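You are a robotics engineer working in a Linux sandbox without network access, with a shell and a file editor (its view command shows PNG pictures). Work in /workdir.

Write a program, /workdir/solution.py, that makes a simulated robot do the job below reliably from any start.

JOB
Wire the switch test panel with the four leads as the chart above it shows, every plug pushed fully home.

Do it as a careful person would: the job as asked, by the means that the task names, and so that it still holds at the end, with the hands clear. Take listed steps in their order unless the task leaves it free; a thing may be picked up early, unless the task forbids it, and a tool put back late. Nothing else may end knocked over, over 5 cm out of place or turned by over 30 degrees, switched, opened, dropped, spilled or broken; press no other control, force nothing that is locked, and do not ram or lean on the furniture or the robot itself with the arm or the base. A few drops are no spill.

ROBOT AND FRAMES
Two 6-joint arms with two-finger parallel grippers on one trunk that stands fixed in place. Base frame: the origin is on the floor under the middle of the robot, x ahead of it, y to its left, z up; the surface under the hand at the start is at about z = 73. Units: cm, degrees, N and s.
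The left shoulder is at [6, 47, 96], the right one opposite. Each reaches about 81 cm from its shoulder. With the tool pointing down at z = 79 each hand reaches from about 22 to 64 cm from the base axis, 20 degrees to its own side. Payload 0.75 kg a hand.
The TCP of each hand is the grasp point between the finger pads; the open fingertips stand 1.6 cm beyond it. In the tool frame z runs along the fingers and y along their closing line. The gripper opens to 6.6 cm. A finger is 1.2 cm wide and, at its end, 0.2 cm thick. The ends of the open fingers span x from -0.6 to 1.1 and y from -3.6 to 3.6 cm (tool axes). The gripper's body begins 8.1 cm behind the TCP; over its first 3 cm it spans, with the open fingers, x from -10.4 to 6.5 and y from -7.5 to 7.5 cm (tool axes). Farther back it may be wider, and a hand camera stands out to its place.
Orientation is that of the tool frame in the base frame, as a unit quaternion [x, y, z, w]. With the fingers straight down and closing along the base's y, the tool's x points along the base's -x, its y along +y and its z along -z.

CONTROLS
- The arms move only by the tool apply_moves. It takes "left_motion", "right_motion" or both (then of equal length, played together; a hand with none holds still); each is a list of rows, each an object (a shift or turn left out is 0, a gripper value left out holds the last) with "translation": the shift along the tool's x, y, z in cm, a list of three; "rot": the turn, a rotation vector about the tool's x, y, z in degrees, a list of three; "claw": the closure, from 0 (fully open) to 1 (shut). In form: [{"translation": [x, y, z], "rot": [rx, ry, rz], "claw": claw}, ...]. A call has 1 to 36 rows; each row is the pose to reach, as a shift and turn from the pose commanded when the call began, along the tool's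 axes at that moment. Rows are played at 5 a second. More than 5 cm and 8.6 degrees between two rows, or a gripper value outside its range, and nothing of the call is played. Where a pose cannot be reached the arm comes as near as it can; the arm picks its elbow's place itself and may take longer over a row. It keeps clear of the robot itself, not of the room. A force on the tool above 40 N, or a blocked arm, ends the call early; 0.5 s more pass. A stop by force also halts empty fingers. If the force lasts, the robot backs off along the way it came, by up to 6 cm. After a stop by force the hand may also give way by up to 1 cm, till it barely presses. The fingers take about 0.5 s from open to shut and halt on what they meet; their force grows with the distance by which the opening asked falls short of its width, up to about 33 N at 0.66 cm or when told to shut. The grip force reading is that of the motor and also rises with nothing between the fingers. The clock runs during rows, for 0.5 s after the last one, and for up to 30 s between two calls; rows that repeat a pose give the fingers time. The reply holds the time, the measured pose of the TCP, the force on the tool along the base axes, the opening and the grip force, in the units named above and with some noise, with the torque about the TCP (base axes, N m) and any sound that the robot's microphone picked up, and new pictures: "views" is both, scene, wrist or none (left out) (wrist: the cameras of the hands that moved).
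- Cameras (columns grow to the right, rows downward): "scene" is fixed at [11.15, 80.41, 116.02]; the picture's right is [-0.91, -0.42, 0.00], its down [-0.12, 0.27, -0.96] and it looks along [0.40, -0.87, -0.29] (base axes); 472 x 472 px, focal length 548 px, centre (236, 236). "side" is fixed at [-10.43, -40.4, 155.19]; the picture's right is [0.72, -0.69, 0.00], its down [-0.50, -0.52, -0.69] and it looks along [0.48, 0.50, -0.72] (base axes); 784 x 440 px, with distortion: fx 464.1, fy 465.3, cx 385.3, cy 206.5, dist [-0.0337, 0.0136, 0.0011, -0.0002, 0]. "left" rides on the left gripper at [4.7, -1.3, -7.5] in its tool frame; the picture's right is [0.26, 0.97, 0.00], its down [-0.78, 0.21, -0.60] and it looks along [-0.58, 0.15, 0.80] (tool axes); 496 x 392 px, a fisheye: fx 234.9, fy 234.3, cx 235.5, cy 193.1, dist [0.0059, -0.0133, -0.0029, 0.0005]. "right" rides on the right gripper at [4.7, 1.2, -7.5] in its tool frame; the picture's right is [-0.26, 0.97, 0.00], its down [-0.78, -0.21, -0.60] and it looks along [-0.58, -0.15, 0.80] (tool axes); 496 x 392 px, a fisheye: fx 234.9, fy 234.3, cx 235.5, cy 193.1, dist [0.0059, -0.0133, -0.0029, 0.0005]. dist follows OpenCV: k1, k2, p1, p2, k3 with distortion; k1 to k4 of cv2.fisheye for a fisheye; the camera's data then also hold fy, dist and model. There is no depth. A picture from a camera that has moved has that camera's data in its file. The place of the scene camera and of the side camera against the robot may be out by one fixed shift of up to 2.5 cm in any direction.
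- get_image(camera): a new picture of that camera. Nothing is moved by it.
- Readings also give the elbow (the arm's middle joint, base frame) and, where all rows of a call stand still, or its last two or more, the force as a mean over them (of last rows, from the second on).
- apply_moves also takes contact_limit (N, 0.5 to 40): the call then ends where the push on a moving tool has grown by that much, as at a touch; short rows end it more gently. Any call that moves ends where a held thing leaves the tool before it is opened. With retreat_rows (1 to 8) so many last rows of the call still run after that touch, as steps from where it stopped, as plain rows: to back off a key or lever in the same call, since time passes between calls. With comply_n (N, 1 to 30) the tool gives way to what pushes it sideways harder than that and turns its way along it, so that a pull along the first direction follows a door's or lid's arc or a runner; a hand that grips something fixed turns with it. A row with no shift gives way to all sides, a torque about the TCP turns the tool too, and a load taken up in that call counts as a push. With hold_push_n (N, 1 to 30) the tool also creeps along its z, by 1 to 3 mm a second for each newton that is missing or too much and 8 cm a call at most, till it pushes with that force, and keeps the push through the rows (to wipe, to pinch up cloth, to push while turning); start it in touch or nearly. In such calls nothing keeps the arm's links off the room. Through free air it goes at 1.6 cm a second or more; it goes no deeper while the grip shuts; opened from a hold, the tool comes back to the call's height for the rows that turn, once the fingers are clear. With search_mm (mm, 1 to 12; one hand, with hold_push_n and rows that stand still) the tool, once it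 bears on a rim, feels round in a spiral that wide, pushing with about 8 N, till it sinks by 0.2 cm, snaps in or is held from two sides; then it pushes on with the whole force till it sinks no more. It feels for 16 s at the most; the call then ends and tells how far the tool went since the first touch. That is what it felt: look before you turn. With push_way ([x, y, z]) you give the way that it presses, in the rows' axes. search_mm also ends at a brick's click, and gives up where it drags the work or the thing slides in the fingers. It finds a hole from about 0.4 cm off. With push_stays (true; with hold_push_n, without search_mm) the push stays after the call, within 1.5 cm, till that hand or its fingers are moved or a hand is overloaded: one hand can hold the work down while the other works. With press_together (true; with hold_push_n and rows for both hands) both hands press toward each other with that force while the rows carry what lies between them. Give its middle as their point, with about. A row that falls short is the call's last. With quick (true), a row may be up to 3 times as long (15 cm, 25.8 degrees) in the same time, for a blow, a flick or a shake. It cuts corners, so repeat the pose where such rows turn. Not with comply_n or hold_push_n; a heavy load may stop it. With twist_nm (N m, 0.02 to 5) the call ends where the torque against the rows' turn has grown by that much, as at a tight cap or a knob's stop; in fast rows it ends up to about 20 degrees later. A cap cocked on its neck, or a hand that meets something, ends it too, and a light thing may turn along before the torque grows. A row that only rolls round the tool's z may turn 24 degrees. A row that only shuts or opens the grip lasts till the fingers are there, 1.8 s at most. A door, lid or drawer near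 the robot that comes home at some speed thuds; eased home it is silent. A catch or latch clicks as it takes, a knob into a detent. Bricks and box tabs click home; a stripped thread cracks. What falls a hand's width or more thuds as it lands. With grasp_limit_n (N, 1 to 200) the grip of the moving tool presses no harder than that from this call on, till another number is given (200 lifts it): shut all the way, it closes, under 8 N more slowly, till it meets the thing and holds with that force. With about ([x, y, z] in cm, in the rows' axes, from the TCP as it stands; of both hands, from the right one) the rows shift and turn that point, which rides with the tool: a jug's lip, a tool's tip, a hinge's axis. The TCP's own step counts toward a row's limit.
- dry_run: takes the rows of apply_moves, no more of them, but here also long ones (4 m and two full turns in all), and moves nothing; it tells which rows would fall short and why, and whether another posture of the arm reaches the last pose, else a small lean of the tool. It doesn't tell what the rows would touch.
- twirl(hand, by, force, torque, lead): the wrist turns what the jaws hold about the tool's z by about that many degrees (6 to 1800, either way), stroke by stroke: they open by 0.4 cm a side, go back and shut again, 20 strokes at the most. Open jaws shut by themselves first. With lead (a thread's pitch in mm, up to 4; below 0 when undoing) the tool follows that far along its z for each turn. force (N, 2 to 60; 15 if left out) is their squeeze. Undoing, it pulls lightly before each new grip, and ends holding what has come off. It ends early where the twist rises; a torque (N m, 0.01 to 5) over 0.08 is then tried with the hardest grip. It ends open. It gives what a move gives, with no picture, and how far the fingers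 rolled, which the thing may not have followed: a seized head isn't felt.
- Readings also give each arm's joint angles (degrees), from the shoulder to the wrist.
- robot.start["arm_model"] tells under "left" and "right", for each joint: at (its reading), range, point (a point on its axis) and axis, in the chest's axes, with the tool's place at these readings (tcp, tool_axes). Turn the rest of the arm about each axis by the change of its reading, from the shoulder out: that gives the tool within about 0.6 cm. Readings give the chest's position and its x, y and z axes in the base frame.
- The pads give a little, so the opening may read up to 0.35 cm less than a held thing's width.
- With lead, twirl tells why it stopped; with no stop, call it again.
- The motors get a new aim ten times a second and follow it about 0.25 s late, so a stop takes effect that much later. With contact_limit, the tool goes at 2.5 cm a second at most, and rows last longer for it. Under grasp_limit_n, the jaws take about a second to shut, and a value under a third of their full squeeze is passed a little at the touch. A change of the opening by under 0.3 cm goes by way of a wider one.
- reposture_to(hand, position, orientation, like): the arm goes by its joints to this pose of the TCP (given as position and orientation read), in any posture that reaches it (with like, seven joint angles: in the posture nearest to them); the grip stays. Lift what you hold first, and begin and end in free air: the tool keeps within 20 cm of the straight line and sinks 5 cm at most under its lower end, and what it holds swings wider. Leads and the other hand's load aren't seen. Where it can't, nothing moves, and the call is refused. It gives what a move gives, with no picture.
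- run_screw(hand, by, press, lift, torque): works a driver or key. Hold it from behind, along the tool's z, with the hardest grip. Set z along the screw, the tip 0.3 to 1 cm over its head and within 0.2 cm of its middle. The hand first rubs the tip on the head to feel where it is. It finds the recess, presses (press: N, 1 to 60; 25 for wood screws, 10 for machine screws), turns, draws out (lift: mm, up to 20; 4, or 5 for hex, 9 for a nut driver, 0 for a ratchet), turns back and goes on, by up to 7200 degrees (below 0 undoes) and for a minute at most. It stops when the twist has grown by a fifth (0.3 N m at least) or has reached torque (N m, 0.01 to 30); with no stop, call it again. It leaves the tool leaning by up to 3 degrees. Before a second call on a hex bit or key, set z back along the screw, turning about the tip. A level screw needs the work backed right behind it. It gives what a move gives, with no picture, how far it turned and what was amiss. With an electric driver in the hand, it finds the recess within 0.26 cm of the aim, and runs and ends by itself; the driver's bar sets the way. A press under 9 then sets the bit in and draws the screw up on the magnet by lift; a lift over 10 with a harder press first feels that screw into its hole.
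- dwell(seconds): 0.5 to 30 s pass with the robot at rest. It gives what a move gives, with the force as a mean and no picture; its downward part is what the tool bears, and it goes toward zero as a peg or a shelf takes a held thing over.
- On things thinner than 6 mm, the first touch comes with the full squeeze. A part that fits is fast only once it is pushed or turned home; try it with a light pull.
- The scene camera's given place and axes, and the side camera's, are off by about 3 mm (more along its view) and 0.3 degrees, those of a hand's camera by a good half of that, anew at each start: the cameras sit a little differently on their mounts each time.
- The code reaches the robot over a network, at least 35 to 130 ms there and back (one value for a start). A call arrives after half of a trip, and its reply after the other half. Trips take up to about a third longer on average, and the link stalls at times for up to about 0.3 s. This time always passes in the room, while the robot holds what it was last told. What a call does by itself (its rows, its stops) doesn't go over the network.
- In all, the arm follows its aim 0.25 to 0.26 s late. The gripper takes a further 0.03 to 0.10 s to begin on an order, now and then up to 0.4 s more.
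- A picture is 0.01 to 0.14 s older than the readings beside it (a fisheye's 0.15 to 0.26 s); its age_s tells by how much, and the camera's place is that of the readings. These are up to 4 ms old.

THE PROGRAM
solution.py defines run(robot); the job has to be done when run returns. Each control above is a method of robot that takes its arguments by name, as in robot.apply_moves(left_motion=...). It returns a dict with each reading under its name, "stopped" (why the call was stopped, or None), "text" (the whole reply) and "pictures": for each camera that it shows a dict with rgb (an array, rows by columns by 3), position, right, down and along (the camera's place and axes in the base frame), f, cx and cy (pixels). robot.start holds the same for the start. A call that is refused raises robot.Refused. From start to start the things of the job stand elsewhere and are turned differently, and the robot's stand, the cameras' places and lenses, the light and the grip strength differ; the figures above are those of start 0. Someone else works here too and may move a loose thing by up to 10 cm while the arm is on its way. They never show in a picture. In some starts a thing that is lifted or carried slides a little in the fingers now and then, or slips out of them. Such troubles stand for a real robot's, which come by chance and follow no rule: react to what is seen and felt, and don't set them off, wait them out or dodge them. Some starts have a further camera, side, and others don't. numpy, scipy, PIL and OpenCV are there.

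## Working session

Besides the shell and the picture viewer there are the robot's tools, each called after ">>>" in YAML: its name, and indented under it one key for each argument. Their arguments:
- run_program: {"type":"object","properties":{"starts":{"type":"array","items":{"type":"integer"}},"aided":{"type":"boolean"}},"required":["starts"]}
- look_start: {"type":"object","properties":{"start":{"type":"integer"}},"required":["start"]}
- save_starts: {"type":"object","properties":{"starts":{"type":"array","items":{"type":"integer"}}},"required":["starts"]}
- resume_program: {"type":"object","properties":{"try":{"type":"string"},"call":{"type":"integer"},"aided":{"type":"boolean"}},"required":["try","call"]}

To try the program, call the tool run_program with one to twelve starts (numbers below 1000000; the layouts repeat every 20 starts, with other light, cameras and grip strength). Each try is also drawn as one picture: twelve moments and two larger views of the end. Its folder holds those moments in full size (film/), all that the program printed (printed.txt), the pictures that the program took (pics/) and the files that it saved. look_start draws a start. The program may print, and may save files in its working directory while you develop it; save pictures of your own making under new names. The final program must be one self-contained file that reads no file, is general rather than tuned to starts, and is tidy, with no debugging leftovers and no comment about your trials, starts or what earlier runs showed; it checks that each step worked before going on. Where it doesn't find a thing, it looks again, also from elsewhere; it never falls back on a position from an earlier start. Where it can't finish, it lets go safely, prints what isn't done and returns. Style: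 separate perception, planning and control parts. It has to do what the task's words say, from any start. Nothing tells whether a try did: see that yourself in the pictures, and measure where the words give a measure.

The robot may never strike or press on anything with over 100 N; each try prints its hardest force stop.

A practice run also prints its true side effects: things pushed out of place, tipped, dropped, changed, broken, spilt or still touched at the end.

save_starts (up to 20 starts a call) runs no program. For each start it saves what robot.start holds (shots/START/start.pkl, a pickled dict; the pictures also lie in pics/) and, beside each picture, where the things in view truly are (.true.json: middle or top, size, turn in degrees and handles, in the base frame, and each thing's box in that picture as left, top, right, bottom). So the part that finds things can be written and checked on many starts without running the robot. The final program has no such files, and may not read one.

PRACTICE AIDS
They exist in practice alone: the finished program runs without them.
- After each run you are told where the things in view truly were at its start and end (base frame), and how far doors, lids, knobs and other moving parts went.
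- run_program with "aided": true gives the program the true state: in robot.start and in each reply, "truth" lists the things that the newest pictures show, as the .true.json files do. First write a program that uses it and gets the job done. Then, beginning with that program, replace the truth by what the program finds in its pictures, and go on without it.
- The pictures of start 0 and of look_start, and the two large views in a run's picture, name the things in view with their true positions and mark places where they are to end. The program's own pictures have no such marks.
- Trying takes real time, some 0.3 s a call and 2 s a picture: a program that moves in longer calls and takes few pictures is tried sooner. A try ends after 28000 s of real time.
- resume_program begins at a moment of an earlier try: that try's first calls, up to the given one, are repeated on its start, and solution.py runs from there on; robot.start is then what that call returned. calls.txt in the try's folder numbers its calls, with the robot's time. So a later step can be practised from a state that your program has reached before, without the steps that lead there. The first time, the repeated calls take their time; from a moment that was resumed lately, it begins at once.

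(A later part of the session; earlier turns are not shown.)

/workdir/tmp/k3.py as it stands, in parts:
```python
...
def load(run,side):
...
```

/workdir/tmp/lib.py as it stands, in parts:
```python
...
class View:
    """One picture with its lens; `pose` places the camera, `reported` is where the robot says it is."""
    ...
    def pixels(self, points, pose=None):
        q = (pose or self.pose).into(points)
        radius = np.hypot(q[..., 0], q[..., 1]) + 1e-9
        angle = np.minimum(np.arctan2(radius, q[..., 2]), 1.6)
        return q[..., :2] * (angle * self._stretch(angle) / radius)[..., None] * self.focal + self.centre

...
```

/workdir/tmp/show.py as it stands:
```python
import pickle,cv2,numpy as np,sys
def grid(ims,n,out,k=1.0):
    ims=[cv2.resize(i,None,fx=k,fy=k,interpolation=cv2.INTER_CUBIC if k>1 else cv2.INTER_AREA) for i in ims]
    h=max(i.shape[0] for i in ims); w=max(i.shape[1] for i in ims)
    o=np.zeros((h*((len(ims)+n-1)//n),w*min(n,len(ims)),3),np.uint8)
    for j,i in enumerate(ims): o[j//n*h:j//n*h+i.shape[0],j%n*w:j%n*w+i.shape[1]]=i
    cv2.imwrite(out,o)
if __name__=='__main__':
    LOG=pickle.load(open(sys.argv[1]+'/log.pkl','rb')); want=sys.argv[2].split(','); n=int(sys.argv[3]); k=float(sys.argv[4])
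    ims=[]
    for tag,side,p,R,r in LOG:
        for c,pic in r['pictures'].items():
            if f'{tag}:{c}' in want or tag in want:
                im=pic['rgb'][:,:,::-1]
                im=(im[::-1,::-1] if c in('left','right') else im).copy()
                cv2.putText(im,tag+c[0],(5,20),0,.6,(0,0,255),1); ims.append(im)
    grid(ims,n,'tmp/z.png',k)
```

View /workdir/tmp/z.png

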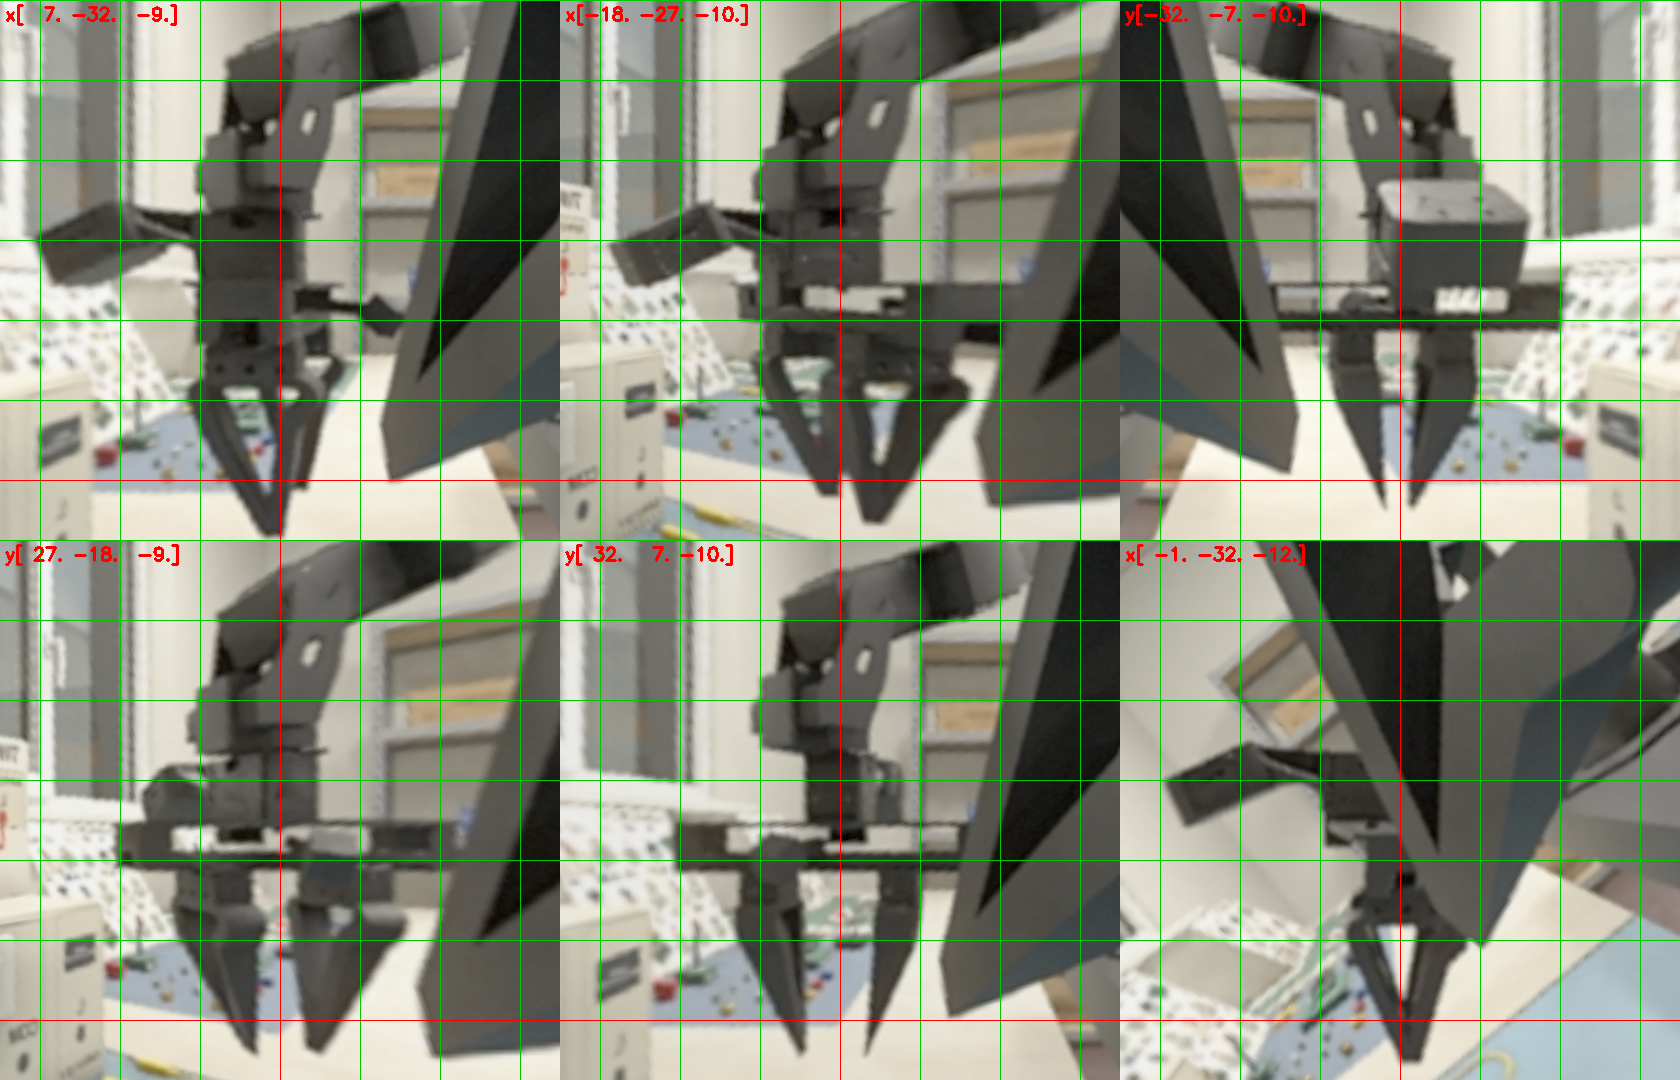

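```bash
cd /workdir/tmp && cat > pl.py <<'E'
import pickle
from lib import *
from show import grid
ims=[]
for s in (0,6,10,17):
    st=pickle.load(open(f'../shots/{s}/start.pkl','rb'))
    for cam in ('scene','side','left'):
        if cam not in st['pictures']: ims.append(np.zeros((10,10,3),np.uint8)); continue
        p=st['pictures'][cam]; im=p['rgb'][:,:,::-1]; im=(255*(im/255.)**.6).astype(np.uint8).copy()
        R=np.column_stack([p['right'],p['down'],p['along']])
        def proj(P):
            if cam=='left': return View(p).pixels(P)
            q=(P-p['position'])@R; ok=q[:,2]>3; q=q[ok]; return q[:,:2]/q[:,2:]*p['f']+[p['cx'],p['cy']]
        for x,z,c in ((20,83,(0,0,255)),(16,83,(0,255,255)),(20,73,(0,255,0)),(16,73,(255,0,0))):
            for u in proj(np.array([(x,y,z) for y in np.arange(-60,60,2.)])): cv2.circle(im,tuple(np.clip(u,-9,999).round().astype(int)),1,c,-1)
        if cam=='left': im=im[::-1,::-1]
        if cam=='side': im=im[:,100:600]
        ims.append(cv2.resize(im,None,fx=390/im.shape[0],fy=390/im.shape[0]))
grid(ims,3,'z.png')
E
python3 pl.py
```

```text
(no output)
```

View /workdir/tmp/z.png

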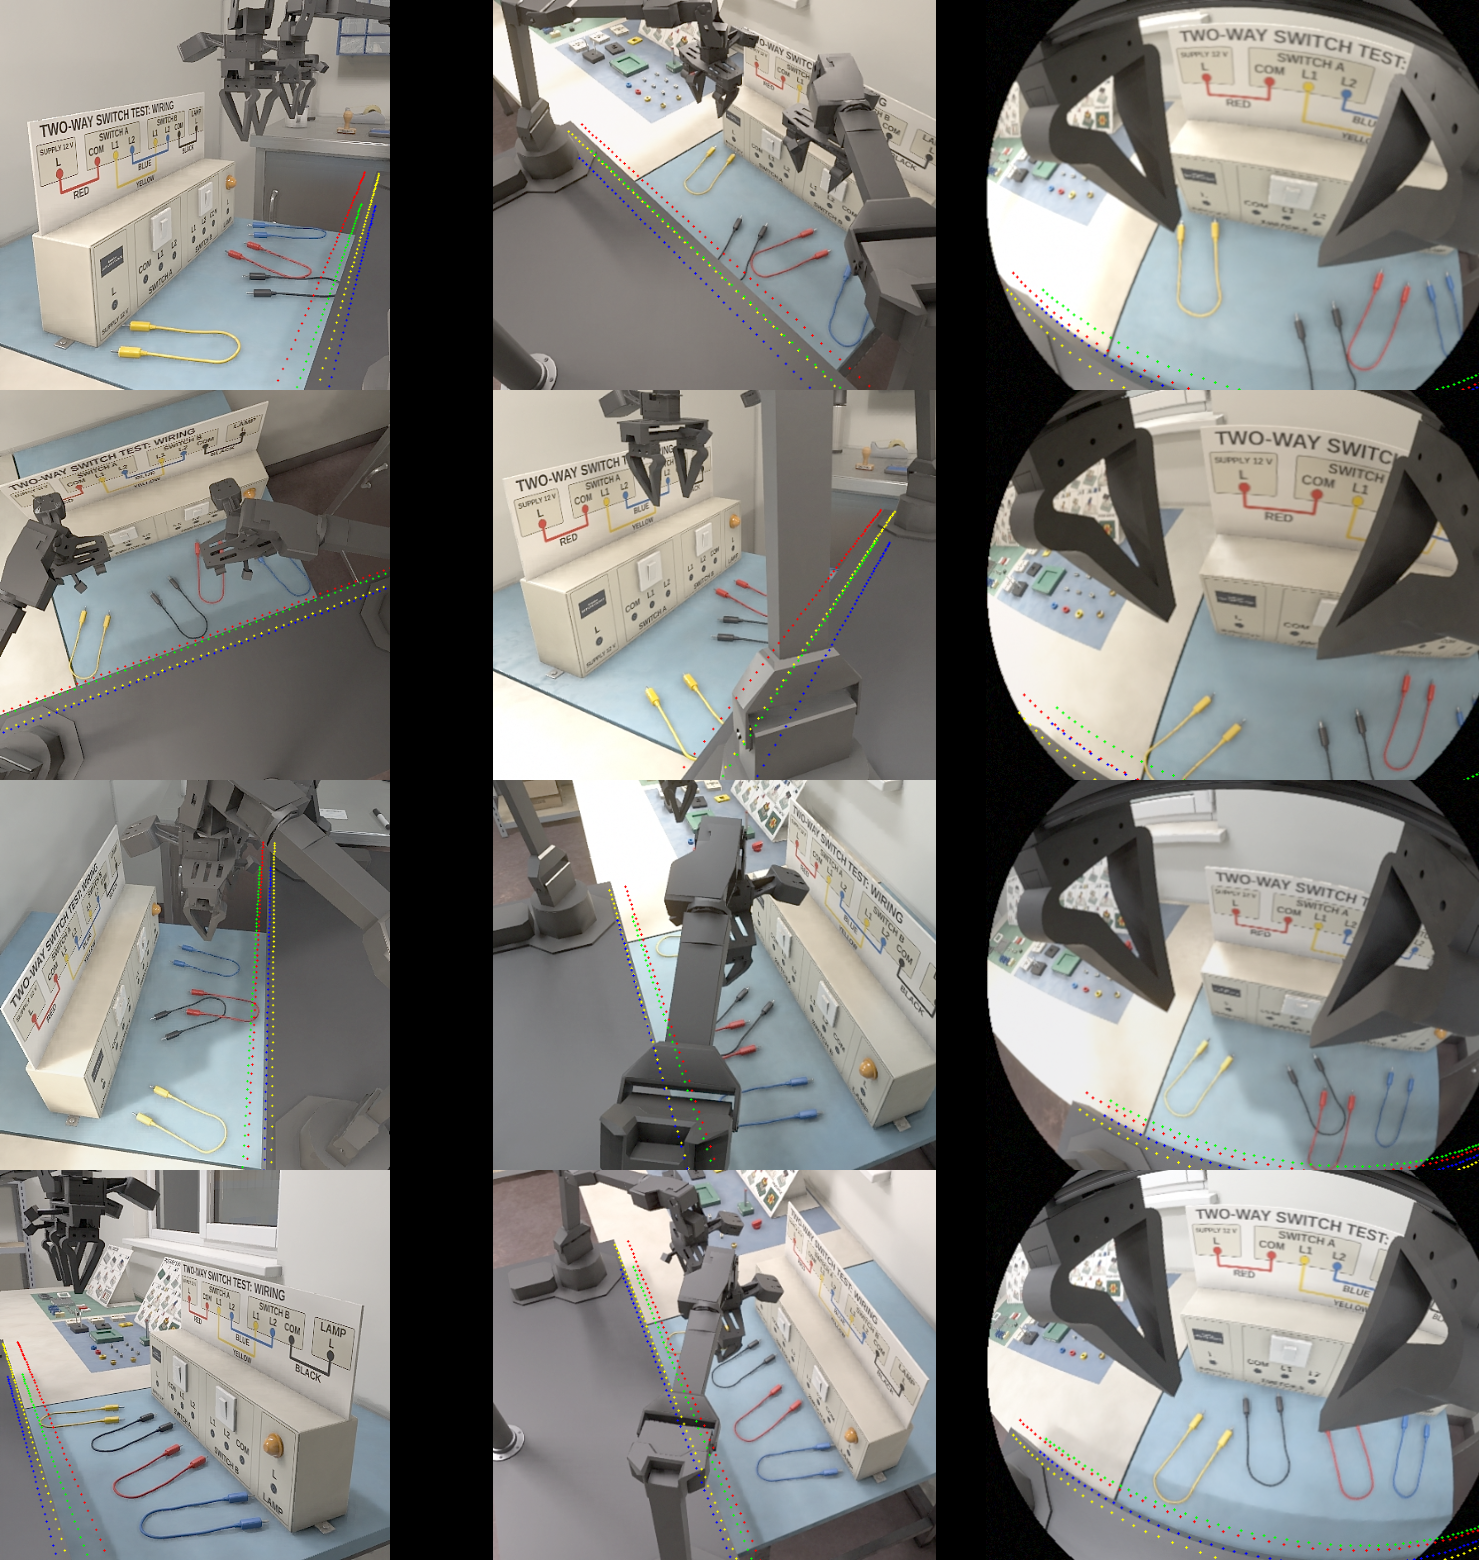

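```bash
cd /workdir; ls; ls src tmp runs; wc -l src/*.py tmp/*.py; cat build.sh
```

```text
__pycache__
build.sh
pics
runs
shots
solution.py
src
start0
tmp
runs:
002_start0
003_start0
004_start1
004_start13
004_start15
005_start13
006_start13
007_start13
008_start13
009_start14

src:
a_geometry.py
b_model.py
c_panel.py
d_plugs.py
f_kinematics.py
g_calibration.py
h_arm.py
i_hand.py

tmp:
ba.pkl
ba.py
base1.py
c1.py
c2.py
cam0.py
dev.py
e3.py
e4.py
e4base.py
e5.py
e6.py
e7.py
e8.py
em.py
fm.py
fx_004_start1.pkl
fx_004_start13.pkl
fx_004_start15.pkl
g1.py
h1.py
id.py
k1.py
k2.py
k3.py
k4.py
kin.py
lib.py
m_left.png
m_right.png
m_scene.png
m_side.png
mont.py
mos.npy
ms.py
obs.pkl
p1.py
p2.py
p3.py
p4.py
p5.py
pl.py
r1.py
show.py
t1.py
t2.py
t3.py
tr.py
v1.py
v2.py
v3.py
v4.py
v5.py
views_004_start1.pkl
views_004_start13.pkl
views_004_start15.pkl
z.png
z1.py
   149 src/a_geometry.py
    63 src/b_model.py
   223 src/c_panel.py
   175 src/d_plugs.py
   105 src/f_kinematics.py
    49 src/g_calibration.py
    98 src/h_arm.py
    43 src/i_hand.py
    68 tmp/ba.py
    30 tmp/base1.py
     9 tmp/c1.py
    21 tmp/c2.py
    35 tmp/cam0.py
    24 tmp/dev.py
    45 tmp/e3.py
    21 tmp/e4.py
    45 tmp/e4base.py
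    27 tmp/e5.py
    12 tmp/e6.py
    37 tmp/e7.py
    11 tmp/e8.py
    45 tmp/em.py
    20 tmp/fm.py
    14 tmp/g1.py
    13 tmp/h1.py
     3 tmp/id.py
    32 tmp/k1.py
    23 tmp/k2.py
    16 tmp/k3.py
     9 tmp/k4.py
    36 tmp/kin.py
   905 tmp/lib.py
    16 tmp/mont.py
    22 tmp/ms.py
    28 tmp/p1.py
    19 tmp/p2.py
    26 tmp/p3.py
    24 tmp/p4.py
    20 tmp/p5.py
    19 tmp/pl.py
    12 tmp/r1.py
    17 tmp/show.py
    29 tmp/t1.py
    37 tmp/t2.py
    27 tmp/t3.py
    12 tmp/tr.py
    12 tmp/v1.py
    18 tmp/v2.py
    12 tmp/v3.py
    16 tmp/v4.py
    15 tmp/v5.py
    12 tmp/z1.py
  2799 total
#!/bin/bash
# usage: build.sh [extra main file]
cd /workdir
cat src/[a-z]_*.py > tmp/lib.py
if [ -n "$1" ]; then cat tmp/lib.py "$@" > solution.py; else cp tmp/lib.py solution.py; fi
python3 -m py_compile solution.py
```

```bash
cd /workdir; cat src/a_geometry.py src/b_model.py src/c_panel.py
```

```text
"""Wire the two-way switch test panel as its chart shows.

Units are cm, degrees and N.  The parts, in order: geometry, perception, planning, control, the job.
"""
import copy
import itertools
from dataclasses import dataclass

import cv2
import numpy as np
from scipy import ndimage
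from scipy.optimize import least_squares
from scipy.spatial import ConvexHull
from scipy.spatial.transform import Rotation

# ======================================================================================
# Geometry
# ======================================================================================

SIDES = ("left", "right")
UP = np.array([0.0, 0.0, 1.0])


def turn(axes, angles):
    return Rotation.from_euler(axes, angles, degrees=True).as_matrix()


def about_z(angle):
    c, s = np.cos(np.radians(angle)), np.sin(np.radians(angle))
    return np.array([[c, -s, 0.0], [s, c, 0.0], [0.0, 0.0, 1.0]])


def about_y(angle):
    c, s = np.cos(np.radians(angle)), np.sin(np.radians(angle))
    return np.array([[c, 0.0, s], [0.0, 1.0, 0.0], [-s, 0.0, c]])


def unit(v):
    return v / np.linalg.norm(v, axis=-1, keepdims=True)


def heading(yaw):
    return np.array([np.cos(np.radians(yaw)), np.sin(np.radians(yaw)), 0.0])


def yaw_of(v):
    return float(np.degrees(np.arctan2(v[1], v[0])))


def wrap(angle):
    return (angle + 180.0) % 360.0 - 180.0


def tool_axes(yaw, tilt, roll=0.0):
    """Fingers down, closing across the heading `yaw`, their tips swung forward by `tilt`."""
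    return turn("ZXY", [yaw, roll, -tilt]) @ np.diag([-1.0, 1.0, -1.0])


class Pose:
    """A rigid placement: origin p, and axes as the columns of R."""

    def __init__(self, p=(0.0, 0.0, 0.0), R=None):
        self.p = np.array(p, float)
        self.R = np.eye(3) if R is None else np.array(R, float)

    def __matmul__(self, other):
        return Pose(self.p + self.R @ other.p, self.R @ other.R)

    def inverse(self):
        return Pose(-self.R.T @ self.p, self.R.T)

    def out(self, points):
        return np.asarray(points, float) @ self.R.T + self.p

    def into(self, points):
        return (np.asarray(points, float) - self.p) @ self.R

    def shifted(self, shift):
        return Pose(self.p + shift, self.R)

    def nudged(self, step):
        """Shifted by step[:3] and turned by the rotation vector step[3:], both in its own axes."""
        return self @ Pose(step[:3], Rotation.from_rotvec(step[3:], degrees=True).as_matrix())

    def step_to(self, other):
        return np.r_[self.into(other.p), Rotation.from_matrix(self.R.T @ other.R).as_rotvec(degrees=True)]

    def toward(self, other, share):
        return self.nudged(self.step_to(other) * share)


class View:
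    """One picture with its lens; `pose` places the camera, `reported` is where the robot says it is."""

    def __init__(self, picture):
        self.rgb = picture["rgb"]
        axes = np.column_stack([picture["right"], picture["down"], picture["along"]])
        self.reported = Pose(picture["position"], Rotation.from_matrix(axes).as_matrix())
        self.pose = self.reported
        self.focal = np.array([picture["f"], picture.get("fy", picture["f"])])
        self.centre = np.array([picture["cx"], picture["cy"]])
        self.lens = np.asarray(picture["dist"], float)
        self.image = self.rgb.astype(np.float32)
        self.tone = np.log(self.image.mean(axis=2) + 8.0)
        self.clear = np.ones(self.tone.shape, np.float32)

    def _stretch(self, angle):
        return 1.0 + angle ** 2 * np.polyval(self.lens[::-1], angle ** 2)

    def pixels(self, points, pose=None):
        q = (pose or self.pose).into(points)
        radius = np.hypot(q[..., 0], q[..., 1]) + 1e-9
        angle = np.minimum(np.arctan2(radius, q[..., 2]), 1.6)
        return q[..., :2] * (angle * self._stretch(angle) / radius)[..., None] * self.focal + self.centre

    def rays(self, pixels):
        x = (np.asarray(pixels, float) - self.centre) / self.focal
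        radius = np.linalg.norm(x, axis=-1) + 1e-9
        angle = radius
        for _ in range(4):
            angle = radius / self._stretch(angle)
        q = np.concatenate([x * (np.sin(angle) / radius)[..., None], np.cos(angle)[..., None]], axis=-1)
        return q @ self.pose.R.T

    def on_level(self, pixels, z):
        rays = self.rays(pixels)
        return self.pose.p + rays * ((z - self.pose.p[2]) / rays[..., 2])[..., None]


def sample(image, pixels):
    """The image's values at an array of (column, row) places; 0 outside it."""
    flat = np.asarray(pixels, np.float32).reshape(-1, 2)
    rows = len(flat) // 1024 + 1
    table = np.resize(flat, (rows * 1024, 2)).reshape(rows, 1024, 2)
    values = cv2.remap(image, table, None, cv2.INTER_LINEAR, borderMode=cv2.BORDER_CONSTANT)
    return values.reshape((-1,) + image.shape[2:])[:len(flat)].reshape(np.shape(pixels)[:-1] + image.shape[2:])


def climb(score, start, steps, rounds=4, span=2):
    """Maximise score(rows of parameters) on grids that close in on the best place."""
    best, steps = np.array(start, float), np.array(steps, float)
    grid = np.array(list(itertools.product(range(-span, span + 1), repeat=len(best))), float)
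    for _ in range(rounds):
        trials = best + grid * steps
        values = score(trials)
        best, steps = trials[np.argmax(values)], steps / 2.0
    return best, float(values.max())


# ======================================================================================
# Shapes of the things.  Panel frame: origin at the middle of the face's foot, x into the
# panel, y to the left, z up from the bench.
# ======================================================================================

SOCKET_Y = np.array([25.0, 15.5, 10.0, 4.5, -4.5, -10.0, -15.5, -25.0])
SOCKET_Z = 5.0
SOCKETS = np.array([[0.0, y, SOCKET_Z] for y in SOCKET_Y])
CHART_DOTS = SOCKETS + [9.0, 0.0, 20.5]
DOTS = np.vstack([SOCKETS, CHART_DOTS])
DOT_RADIUS = 0.8
FRAME_SIDES = [(29.2, 20.8), (18.46, 1.52), (-1.54, -18.46), (-20.8, -29.2)]
FRAME_FOOT, FRAME_HEAD = 0.86, 16.49
BENCH_Z = 73.0

# Two convex pieces of one finger in the tool frame, y counted outward from its pad.
FINGER = [np.array([(-0.3, 0, 1.6), (0.85, 0, 1.6), (0.85, 0.2, 1.6), (-0.3, 0.2, 1.6), (1.3, 0.3, -4.6),
                    (-1.2, 0.1, -4.6), (1.7, 2.7, -3.4), (-1.2, 2.7, -3.4)]),
          np.array([(1.3, 0.3, -4.6), (-1.2, 0.1, -4.6), (1.7, 2.9, -3.1), (1.7, 3.5, -4.0), (-1.2, 3.5, -4.0),
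                    (1.6, 0.8, -8.0), (-1.2, 0.2, -8.0), (1.6, 3.3, -8.0), (-1.0, 3.3, -8.0)])]
# The outline of a fingertip as its hand's camera sees it: outer edge, the end, inner edge.
FINGERTIP = np.array([(1.19, 1.17, -0.4), (0.85, 0.06, 1.6), (-0.22, 0.06, 1.6), (-0.5, 0.07, -0.4)])


# Plug frame: origin at the middle of the body's front, x along the pin.
COLOURS = ("red", "yellow", "blue", "black")
PLUG_HALF, PLUG_LENGTH, PIN_LENGTH, NECK_LENGTH = 0.645, 3.2, 1.4, 1.0


def lathe(*sections):
    """Corners of a convex solid along x; each section is (x, half width, corner radius)."""
    angles = np.radians([quarter + within for quarter in (0, 90, 180, 270) for within in (1, 45, 89)])
    around = np.column_stack([np.cos(angles), np.sin(angles)])
    return np.vstack([np.column_stack([np.full(len(angles), x), np.sign(around) * (half - radius) + radius * around])
                      for x, half, radius in sections])


PLUG_BODY = lathe((0.0, PLUG_HALF - 0.145, 0.225), (-0.145, PLUG_HALF, 0.37),
                  (0.145 - PLUG_LENGTH, PLUG_HALF, 0.37), (-PLUG_LENGTH, PLUG_HALF - 0.145, 0.225))
PLUG_NECK = lathe((-PLUG_LENGTH, 0.475, 0.475), (-PLUG_LENGTH - NECK_LENGTH, 0.275, 0.275))
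PLUG_PIN = lathe((0.0, 0.22, 0.22), (PIN_LENGTH, 0.22, 0.22))
PLUG_TAIL = lathe((-PLUG_LENGTH - NECK_LENGTH + 0.15, 0.3, 0.3), (-PLUG_LENGTH - NECK_LENGTH - 1.5, 0.4, 0.4))
PLUG_MIDDLE = np.array([-PLUG_LENGTH / 2.0, 0.0, 0.0])


def frame_points():
    """Points on the outlines printed round the four fields of the face, and the lines' directions."""
    points, along = [], []
    for left, right in FRAME_SIDES:
        for y in (left, right):
            for z in np.arange(FRAME_FOOT + 0.9, FRAME_HEAD - 0.8, 1.0):
                points.append((0.0, y, z))
                along.append((0.0, 0.0, 1.0))
        for z in (FRAME_FOOT, FRAME_HEAD):
            for y in np.arange(right + 1.0, left - 0.9, 1.25):
                points.append((0.0, y, z))
                along.append((0.0, 1.0, 0.0))
    return np.array(points), np.array(along)


FRAME_POINTS, FRAME_ALONG = frame_points()


# ======================================================================================
# Perception: where a hand's camera is against the panel
# ======================================================================================

LENS_FIELD = 245.0


def fill_hull(mask, view, corners, pose, value):
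    """Paint the outline of a convex solid; its edges are traced because the lens bends them."""
    share = np.linspace(0.0, 1.0, 7)[:, None]
    for a, b, c in ConvexHull(corners).simplices:
        rim = np.vstack([corners[i] + share * (corners[j] - corners[i]) for i, j in ((a, b), (b, c), (c, a))])
        cv2.fillPoly(mask, [np.round(view.pixels(rim, pose)).astype(np.int32)], value)


def mask_own_hand(view, mount, opening, margin=4):
    """Mark as not clear what the hand's own fingers and body and the lens's rim hide."""
    rows, columns = np.indices(view.tone.shape)
    pixels = np.stack([columns, rows], axis=-1)
    clear = np.linalg.norm(pixels - np.array(view.tone.shape[::-1]) / 2.0, axis=-1) < LENS_FIELD
    clear = (clear & (view.rays(pixels) @ view.pose.R @ mount.R[2] > 0.03)).astype(np.uint8)
    for piece, way in itertools.product(FINGER, (1.0, -1.0)):
        fill_hull(clear, view, (piece + [0.0, opening / 2.0, 0.0]) * [1.0, way, 1.0], mount, 0)
    view.clear = cv2.erode(clear, cv2.getStructuringElement(cv2.MORPH_ELLIPSE, (2 * margin + 1,) * 2))
    view.clear = view.clear.astype(np.float32)


def fit_mount(views, mount, opening):
    """Shift a hand camera's mount so that the open fingertips fall on their outlines in the pictures."""
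    share = np.linspace(0.15, 0.85, 8)[:, None]
    edge = np.vstack([a + share * (b - a) for a, b in zip(FINGERTIP, FINGERTIP[1:])])
    points, normals = [], []
    for way in (1.0, -1.0):
        points.append((edge + [0.0, opening / 2.0, 0.0]) * [1.0, way, 1.0])
        pixels = views[0].pixels(points[-1], mount).reshape(3, -1, 2)
        normal = np.repeat(unit(pixels[:, -1] - pixels[:, 0])[:, ::-1] * [1.0, -1.0], len(share), axis=0)
        outward = pixels.reshape(-1, 2) - pixels.mean(axis=(0, 1))
        normals.append(normal * np.sign((normal * outward).sum(axis=1))[:, None])
    points, normals = np.vstack(points), np.vstack(normals)

    def contrast(shifts):
        pixels = views[0].pixels(points - shifts[:, None], mount)
        steps = [sample(view.tone, pixels + normals) - sample(view.tone, pixels - normals) for view in views]
        return np.tanh(np.array(steps) / 0.6).mean(axis=(0, 2)) - 0.05 * (shifts ** 2).sum(axis=1)

    rough, _ = climb(contrast, np.zeros(3), [0.08] * 3, rounds=1, span=7)
    shift, strength = climb(contrast, rough, [0.05] * 3, rounds=3)
    return mount.shifted(shift), strength


def peak_offset(before, at, after):
    """Where the parabola through three equally spaced values has its top, from the middle one."""
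    return np.clip(0.5 * (before - after) / np.minimum(before - 2.0 * at + after, -1e-9), -0.5, 0.5)


def ink_of(view):
    return np.log(view.image.min(axis=2) + 12.0)


def match_dots(view, pose, reach, taken):
    """Sockets and chart dots within `reach` of where `pose` puts them: (indices, pixels, number missed)."""
    cell, half = 0.08, 14
    span = half + int(reach / cell) + 1
    down, across = np.mgrid[-span:span + 1, -span:span + 1] * cell
    patch = np.stack([0.0 * down, -across, -down], axis=-1)
    core = (slice(span - half, span + half + 1),) * 2
    disc = np.hypot(down[core], across[core]) < DOT_RADIUS
    stem = (np.abs(across[core]) < 0.2) & (down[core] > 0.0)
    ink = ink_of(view)
    found, pixels, missed = [], [], 0
    for index, dot in enumerate(DOTS):
        if index in taken or sample(view.clear, view.pixels(dot + patch[core], pose)).mean() < 0.97:
            continue
        blur = max(1.0, np.linalg.norm(dot - pose.p) / view.focal[0] / cell)
        pattern = cv2.GaussianBlur(1.0 - (disc | stem & (index >= len(SOCKETS))).astype(np.float32), (0, 0), blur)
        score = cv2.matchTemplate(sample(ink, view.pixels(dot + patch, pose)), pattern, cv2.TM_CCOEFF_NORMED)
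        row, column = np.unravel_index(np.argmax(score), score.shape)
        if score[row, column] < 0.8 or min(row, column) == 0 or max(row, column) == len(score) - 1:
            missed += 1
            continue
        y = column + peak_offset(*score[row, column - 1:column + 2]) - (span - half)
        z = row + peak_offset(*score[row - 1:row + 2, column]) - (span - half)
        found.append(index)
        pixels.append(view.pixels(dot - [0.0, y * cell, z * cell], pose))
    return np.array(found, int), np.reshape(pixels, (-1, 2)), missed


def match_lines(view, pose, reach):
    """Thin dark lines within `reach` pixels of the printed outlines: (indices, pixels, normals, number sought)."""
    middle = view.pixels(FRAME_POINTS, pose)
    along = view.pixels(FRAME_POINTS + 0.45 * FRAME_ALONG, pose) - middle
    normal = unit(along + 1e-9)[:, ::-1] * [1.0, -1.0]
    steps = np.arange(-reach - 2.5, reach + 2.6, 0.5)
    strip = (middle[:, None, None] + steps[:, None, None] * normal[:, None, None]
             + np.linspace(-1.0, 1.0, 7)[:, None] * along[:, None, None])
    profile = sample(view.tone, strip).mean(axis=2)
    clear = sample(view.clear, strip).min(axis=2) > 0.99
    left, centre, right = profile[:, :-10], profile[:, 5:-5], profile[:, 10:]
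    depth = (left + right) / 2.0 - centre
    usable = clear[:, :-10] & clear[:, 10:]
    score = np.where(usable & (np.abs(left - right) < 0.1 + depth) & (depth < 0.7), depth, 0.0)
    best = 1 + np.argmax(score[:, 1:-1] / (1.0 + 0.3 * (steps[6:-6] / reach) ** 2), axis=1)
    rows = np.arange(len(best))
    before, at, after = (depth[rows, best + k] for k in (-1, 0, 1))
    good = (score[rows, best] > 0.035) & (at >= before) & (at >= after)
    offset = steps[5:-5][best] + 0.5 * peak_offset(before, at, after)
    sought = int(usable[:, usable.shape[1] // 2].sum())
    return rows[good], (middle + offset[:, None] * normal)[good], normal[good], sought


def spread(cm, degrees):
    return np.diag(np.repeat([cm, degrees], 3) ** 2.0)


@dataclass
class Fix:
    """A camera's pose in the panel frame, with how well the picture bears it out."""
    pose: Pose
    covariance: np.ndarray
    dots: int = 0
    lines: int = 0
    score: float = 0.0

    def good(self):
        return self.score > 8.0 and (self.dots >= 1 or self.lines >= 25)

    def doubt_at(self, point):
        """How far a point of the panel frame may be from where this pose puts it (one sigma)."""
        lever = np.radians(np.cross(np.eye(3), self.pose.into(point)))
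        effect = np.vstack([np.eye(3), lever])
        return float(np.sqrt(np.trace(effect.T @ self.covariance @ effect)))


def pixel_errors(view, guess, step, points, pixels):
    """How far points fall from their pixels for the pose guess.nudged(step), and the slopes of that."""
    errors = np.array([view.pixels(points, guess.nudged(step + 1e-3 * e)) - pixels
                       for e in np.vstack([np.zeros(6), np.eye(6)])])
    return errors[0], np.moveaxis(errors[1:] - errors[0], 0, -1) / 1e-3


def agreed_step(view, guess, prior, reach, taken):
    """The correction of a rough camera pose that most of the dots found near their places agree on."""
    dots, pixels, _ = match_dots(view, guess, reach, taken)
    error, slope = pixel_errors(view, guess, np.zeros(6), DOTS[dots], pixels)
    best, least = np.zeros(6), 3.0 * len(dots)
    for count in (1, 2, 3):
        for some in itertools.combinations(range(len(dots)), count):
            rows = slope[list(some)].reshape(-1, 6)
            step = -np.linalg.solve(rows.T @ rows + prior, rows.T @ error[list(some)].ravel())
            cost = np.minimum(((error + slope @ step) ** 2).sum(axis=1) / 3.0, 3.0).sum() + 0.3 * step @ prior @ step
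            if cost < least:
                best, least = step, cost
    return best


def fit_camera(view, guess, covariance, taken=()):
    """Refine a guessed camera pose, known to within `covariance`, on the dots and the outlines."""
    prior = np.linalg.inv(covariance)
    doubt = Fix(guess, covariance).doubt_at([0.0, guess.p[1], SOCKET_Z])
    step = agreed_step(view, guess, prior, np.clip(1.5 * doubt, 0.8, 2.4), taken)
    for dot_reach, line_reach in ((0.9, 8), (0.6, 4), (0.4, 2)):
        pose = guess.nudged(step)
        dots, dot_pixels, missed = match_dots(view, pose, dot_reach, taken)
        lines, line_pixels, normals, sought = match_lines(view, pose, line_reach)
        points, pixels = np.vstack([DOTS[dots], FRAME_POINTS[lines]]), np.vstack([dot_pixels, line_pixels])
        tolerance, count = line_reach / 5.0, len(dots)
        for _ in range(6):
            error, slope = pixel_errors(view, guess, step, points, pixels)
            dot_error, line_error = np.linalg.norm(error[:count], axis=1), (error[count:] * normals).sum(axis=1)
            slope = np.vstack([slope[:count].reshape(-1, 6), np.einsum("nij,ni->nj", slope[count:], normals)])
            weight = np.r_[np.repeat(4.0 / (1.0 + (dot_error / (2.0 * tolerance)) ** 2), 2),
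                           1.0 / (1.0 + (line_error / tolerance) ** 2) ** 1.5] / (0.25 + tolerance) ** 2
            information = slope.T @ (weight[:, None] * slope) + prior
            pull = slope.T @ (weight * np.r_[error[:count].ravel(), line_error]) + prior @ step
            step = step - np.linalg.solve(information, pull)
    hit_dots, hit_lines = int((dot_error < 1.2).sum()), int((np.abs(line_error) < 0.7).sum())
    score = 3.0 * hit_dots - 1.5 * (missed + count - hit_dots) + hit_lines - 0.4 * sought
    return Fix(guess.nudged(step), np.linalg.inv(information), hit_dots, hit_lines, score)


def dark_spots(view, most=40):
    """Pixels of small round spots that are darker than all round them."""
    ink = ink_of(view)
    best = np.zeros(ink.shape, np.float32)
    for radius in (4, 6, 9):
        smooth = cv2.GaussianBlur(ink, (0, 0), radius / 3.0)
        ring = np.zeros((2 * radius + 5,) * 2, np.uint8)
        cv2.circle(ring, (radius + 2,) * 2, radius + 2, 1)
        best = np.maximum(best, cv2.erode(smooth, ring) - smooth)
    best = cv2.GaussianBlur(best, (0, 0), 1.0) * view.clear
    rows, columns = np.nonzero((best == ndimage.maximum_filter(best, 9)) & (best > 0.2))
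    order = np.argsort(-best[rows, columns])[:most]
    return np.column_stack([columns, rows])[order].astype(float)


def search_panel(view):
    """Find the panel with no guess of its place: each pair of spots is tried as each pair of sockets."""
    spots = dark_spots(view)
    view.pose = view.reported
    ground = view.on_level(spots, BENCH_Z + SOCKET_Z) - view.pose.p
    falling = np.nonzero(view.rays(spots)[:, 2] < -0.1)[0]
    guesses = []
    for a, b in itertools.permutations(falling, 2):
        row = ground[a] - ground[b]
        yaw = yaw_of(row) - 90.0
        if abs(yaw) > 40.0:
            continue
        for i, j in itertools.combinations(range(len(SOCKETS)), 2):
            scale = (SOCKET_Y[i] - SOCKET_Y[j]) / np.linalg.norm(row)
            if 0.8 < scale < 1.25 and 1 < j - i < 5:
                axes = turn("z", yaw)
                pose = Pose(view.pose.p + scale * ground[a] - axes @ SOCKETS[i], axes).inverse() @ view.pose
                gap = np.linalg.norm(view.pixels(DOTS, pose)[:, None] - spots, axis=-1).min(axis=1)
                guesses.append((np.exp(-(gap / np.repeat([4.0, 12.0], len(SOCKETS))) ** 2).sum(), pose))
    tried, best = [], None
    for _, pose in sorted(guesses, key=lambda guess: -guess[0]):
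        if len(tried) < 6 and all(np.linalg.norm(pose.p - other.p) > 3.0 for other in tried):
            tried.append(pose)
            fix = fit_camera(view, pose, spread(2.0, 5.0))
            best = fix if best is None or fix.score > best.score else best
    return best if best is not None and best.dots >= 5 and best.score > 25.0 else None
```

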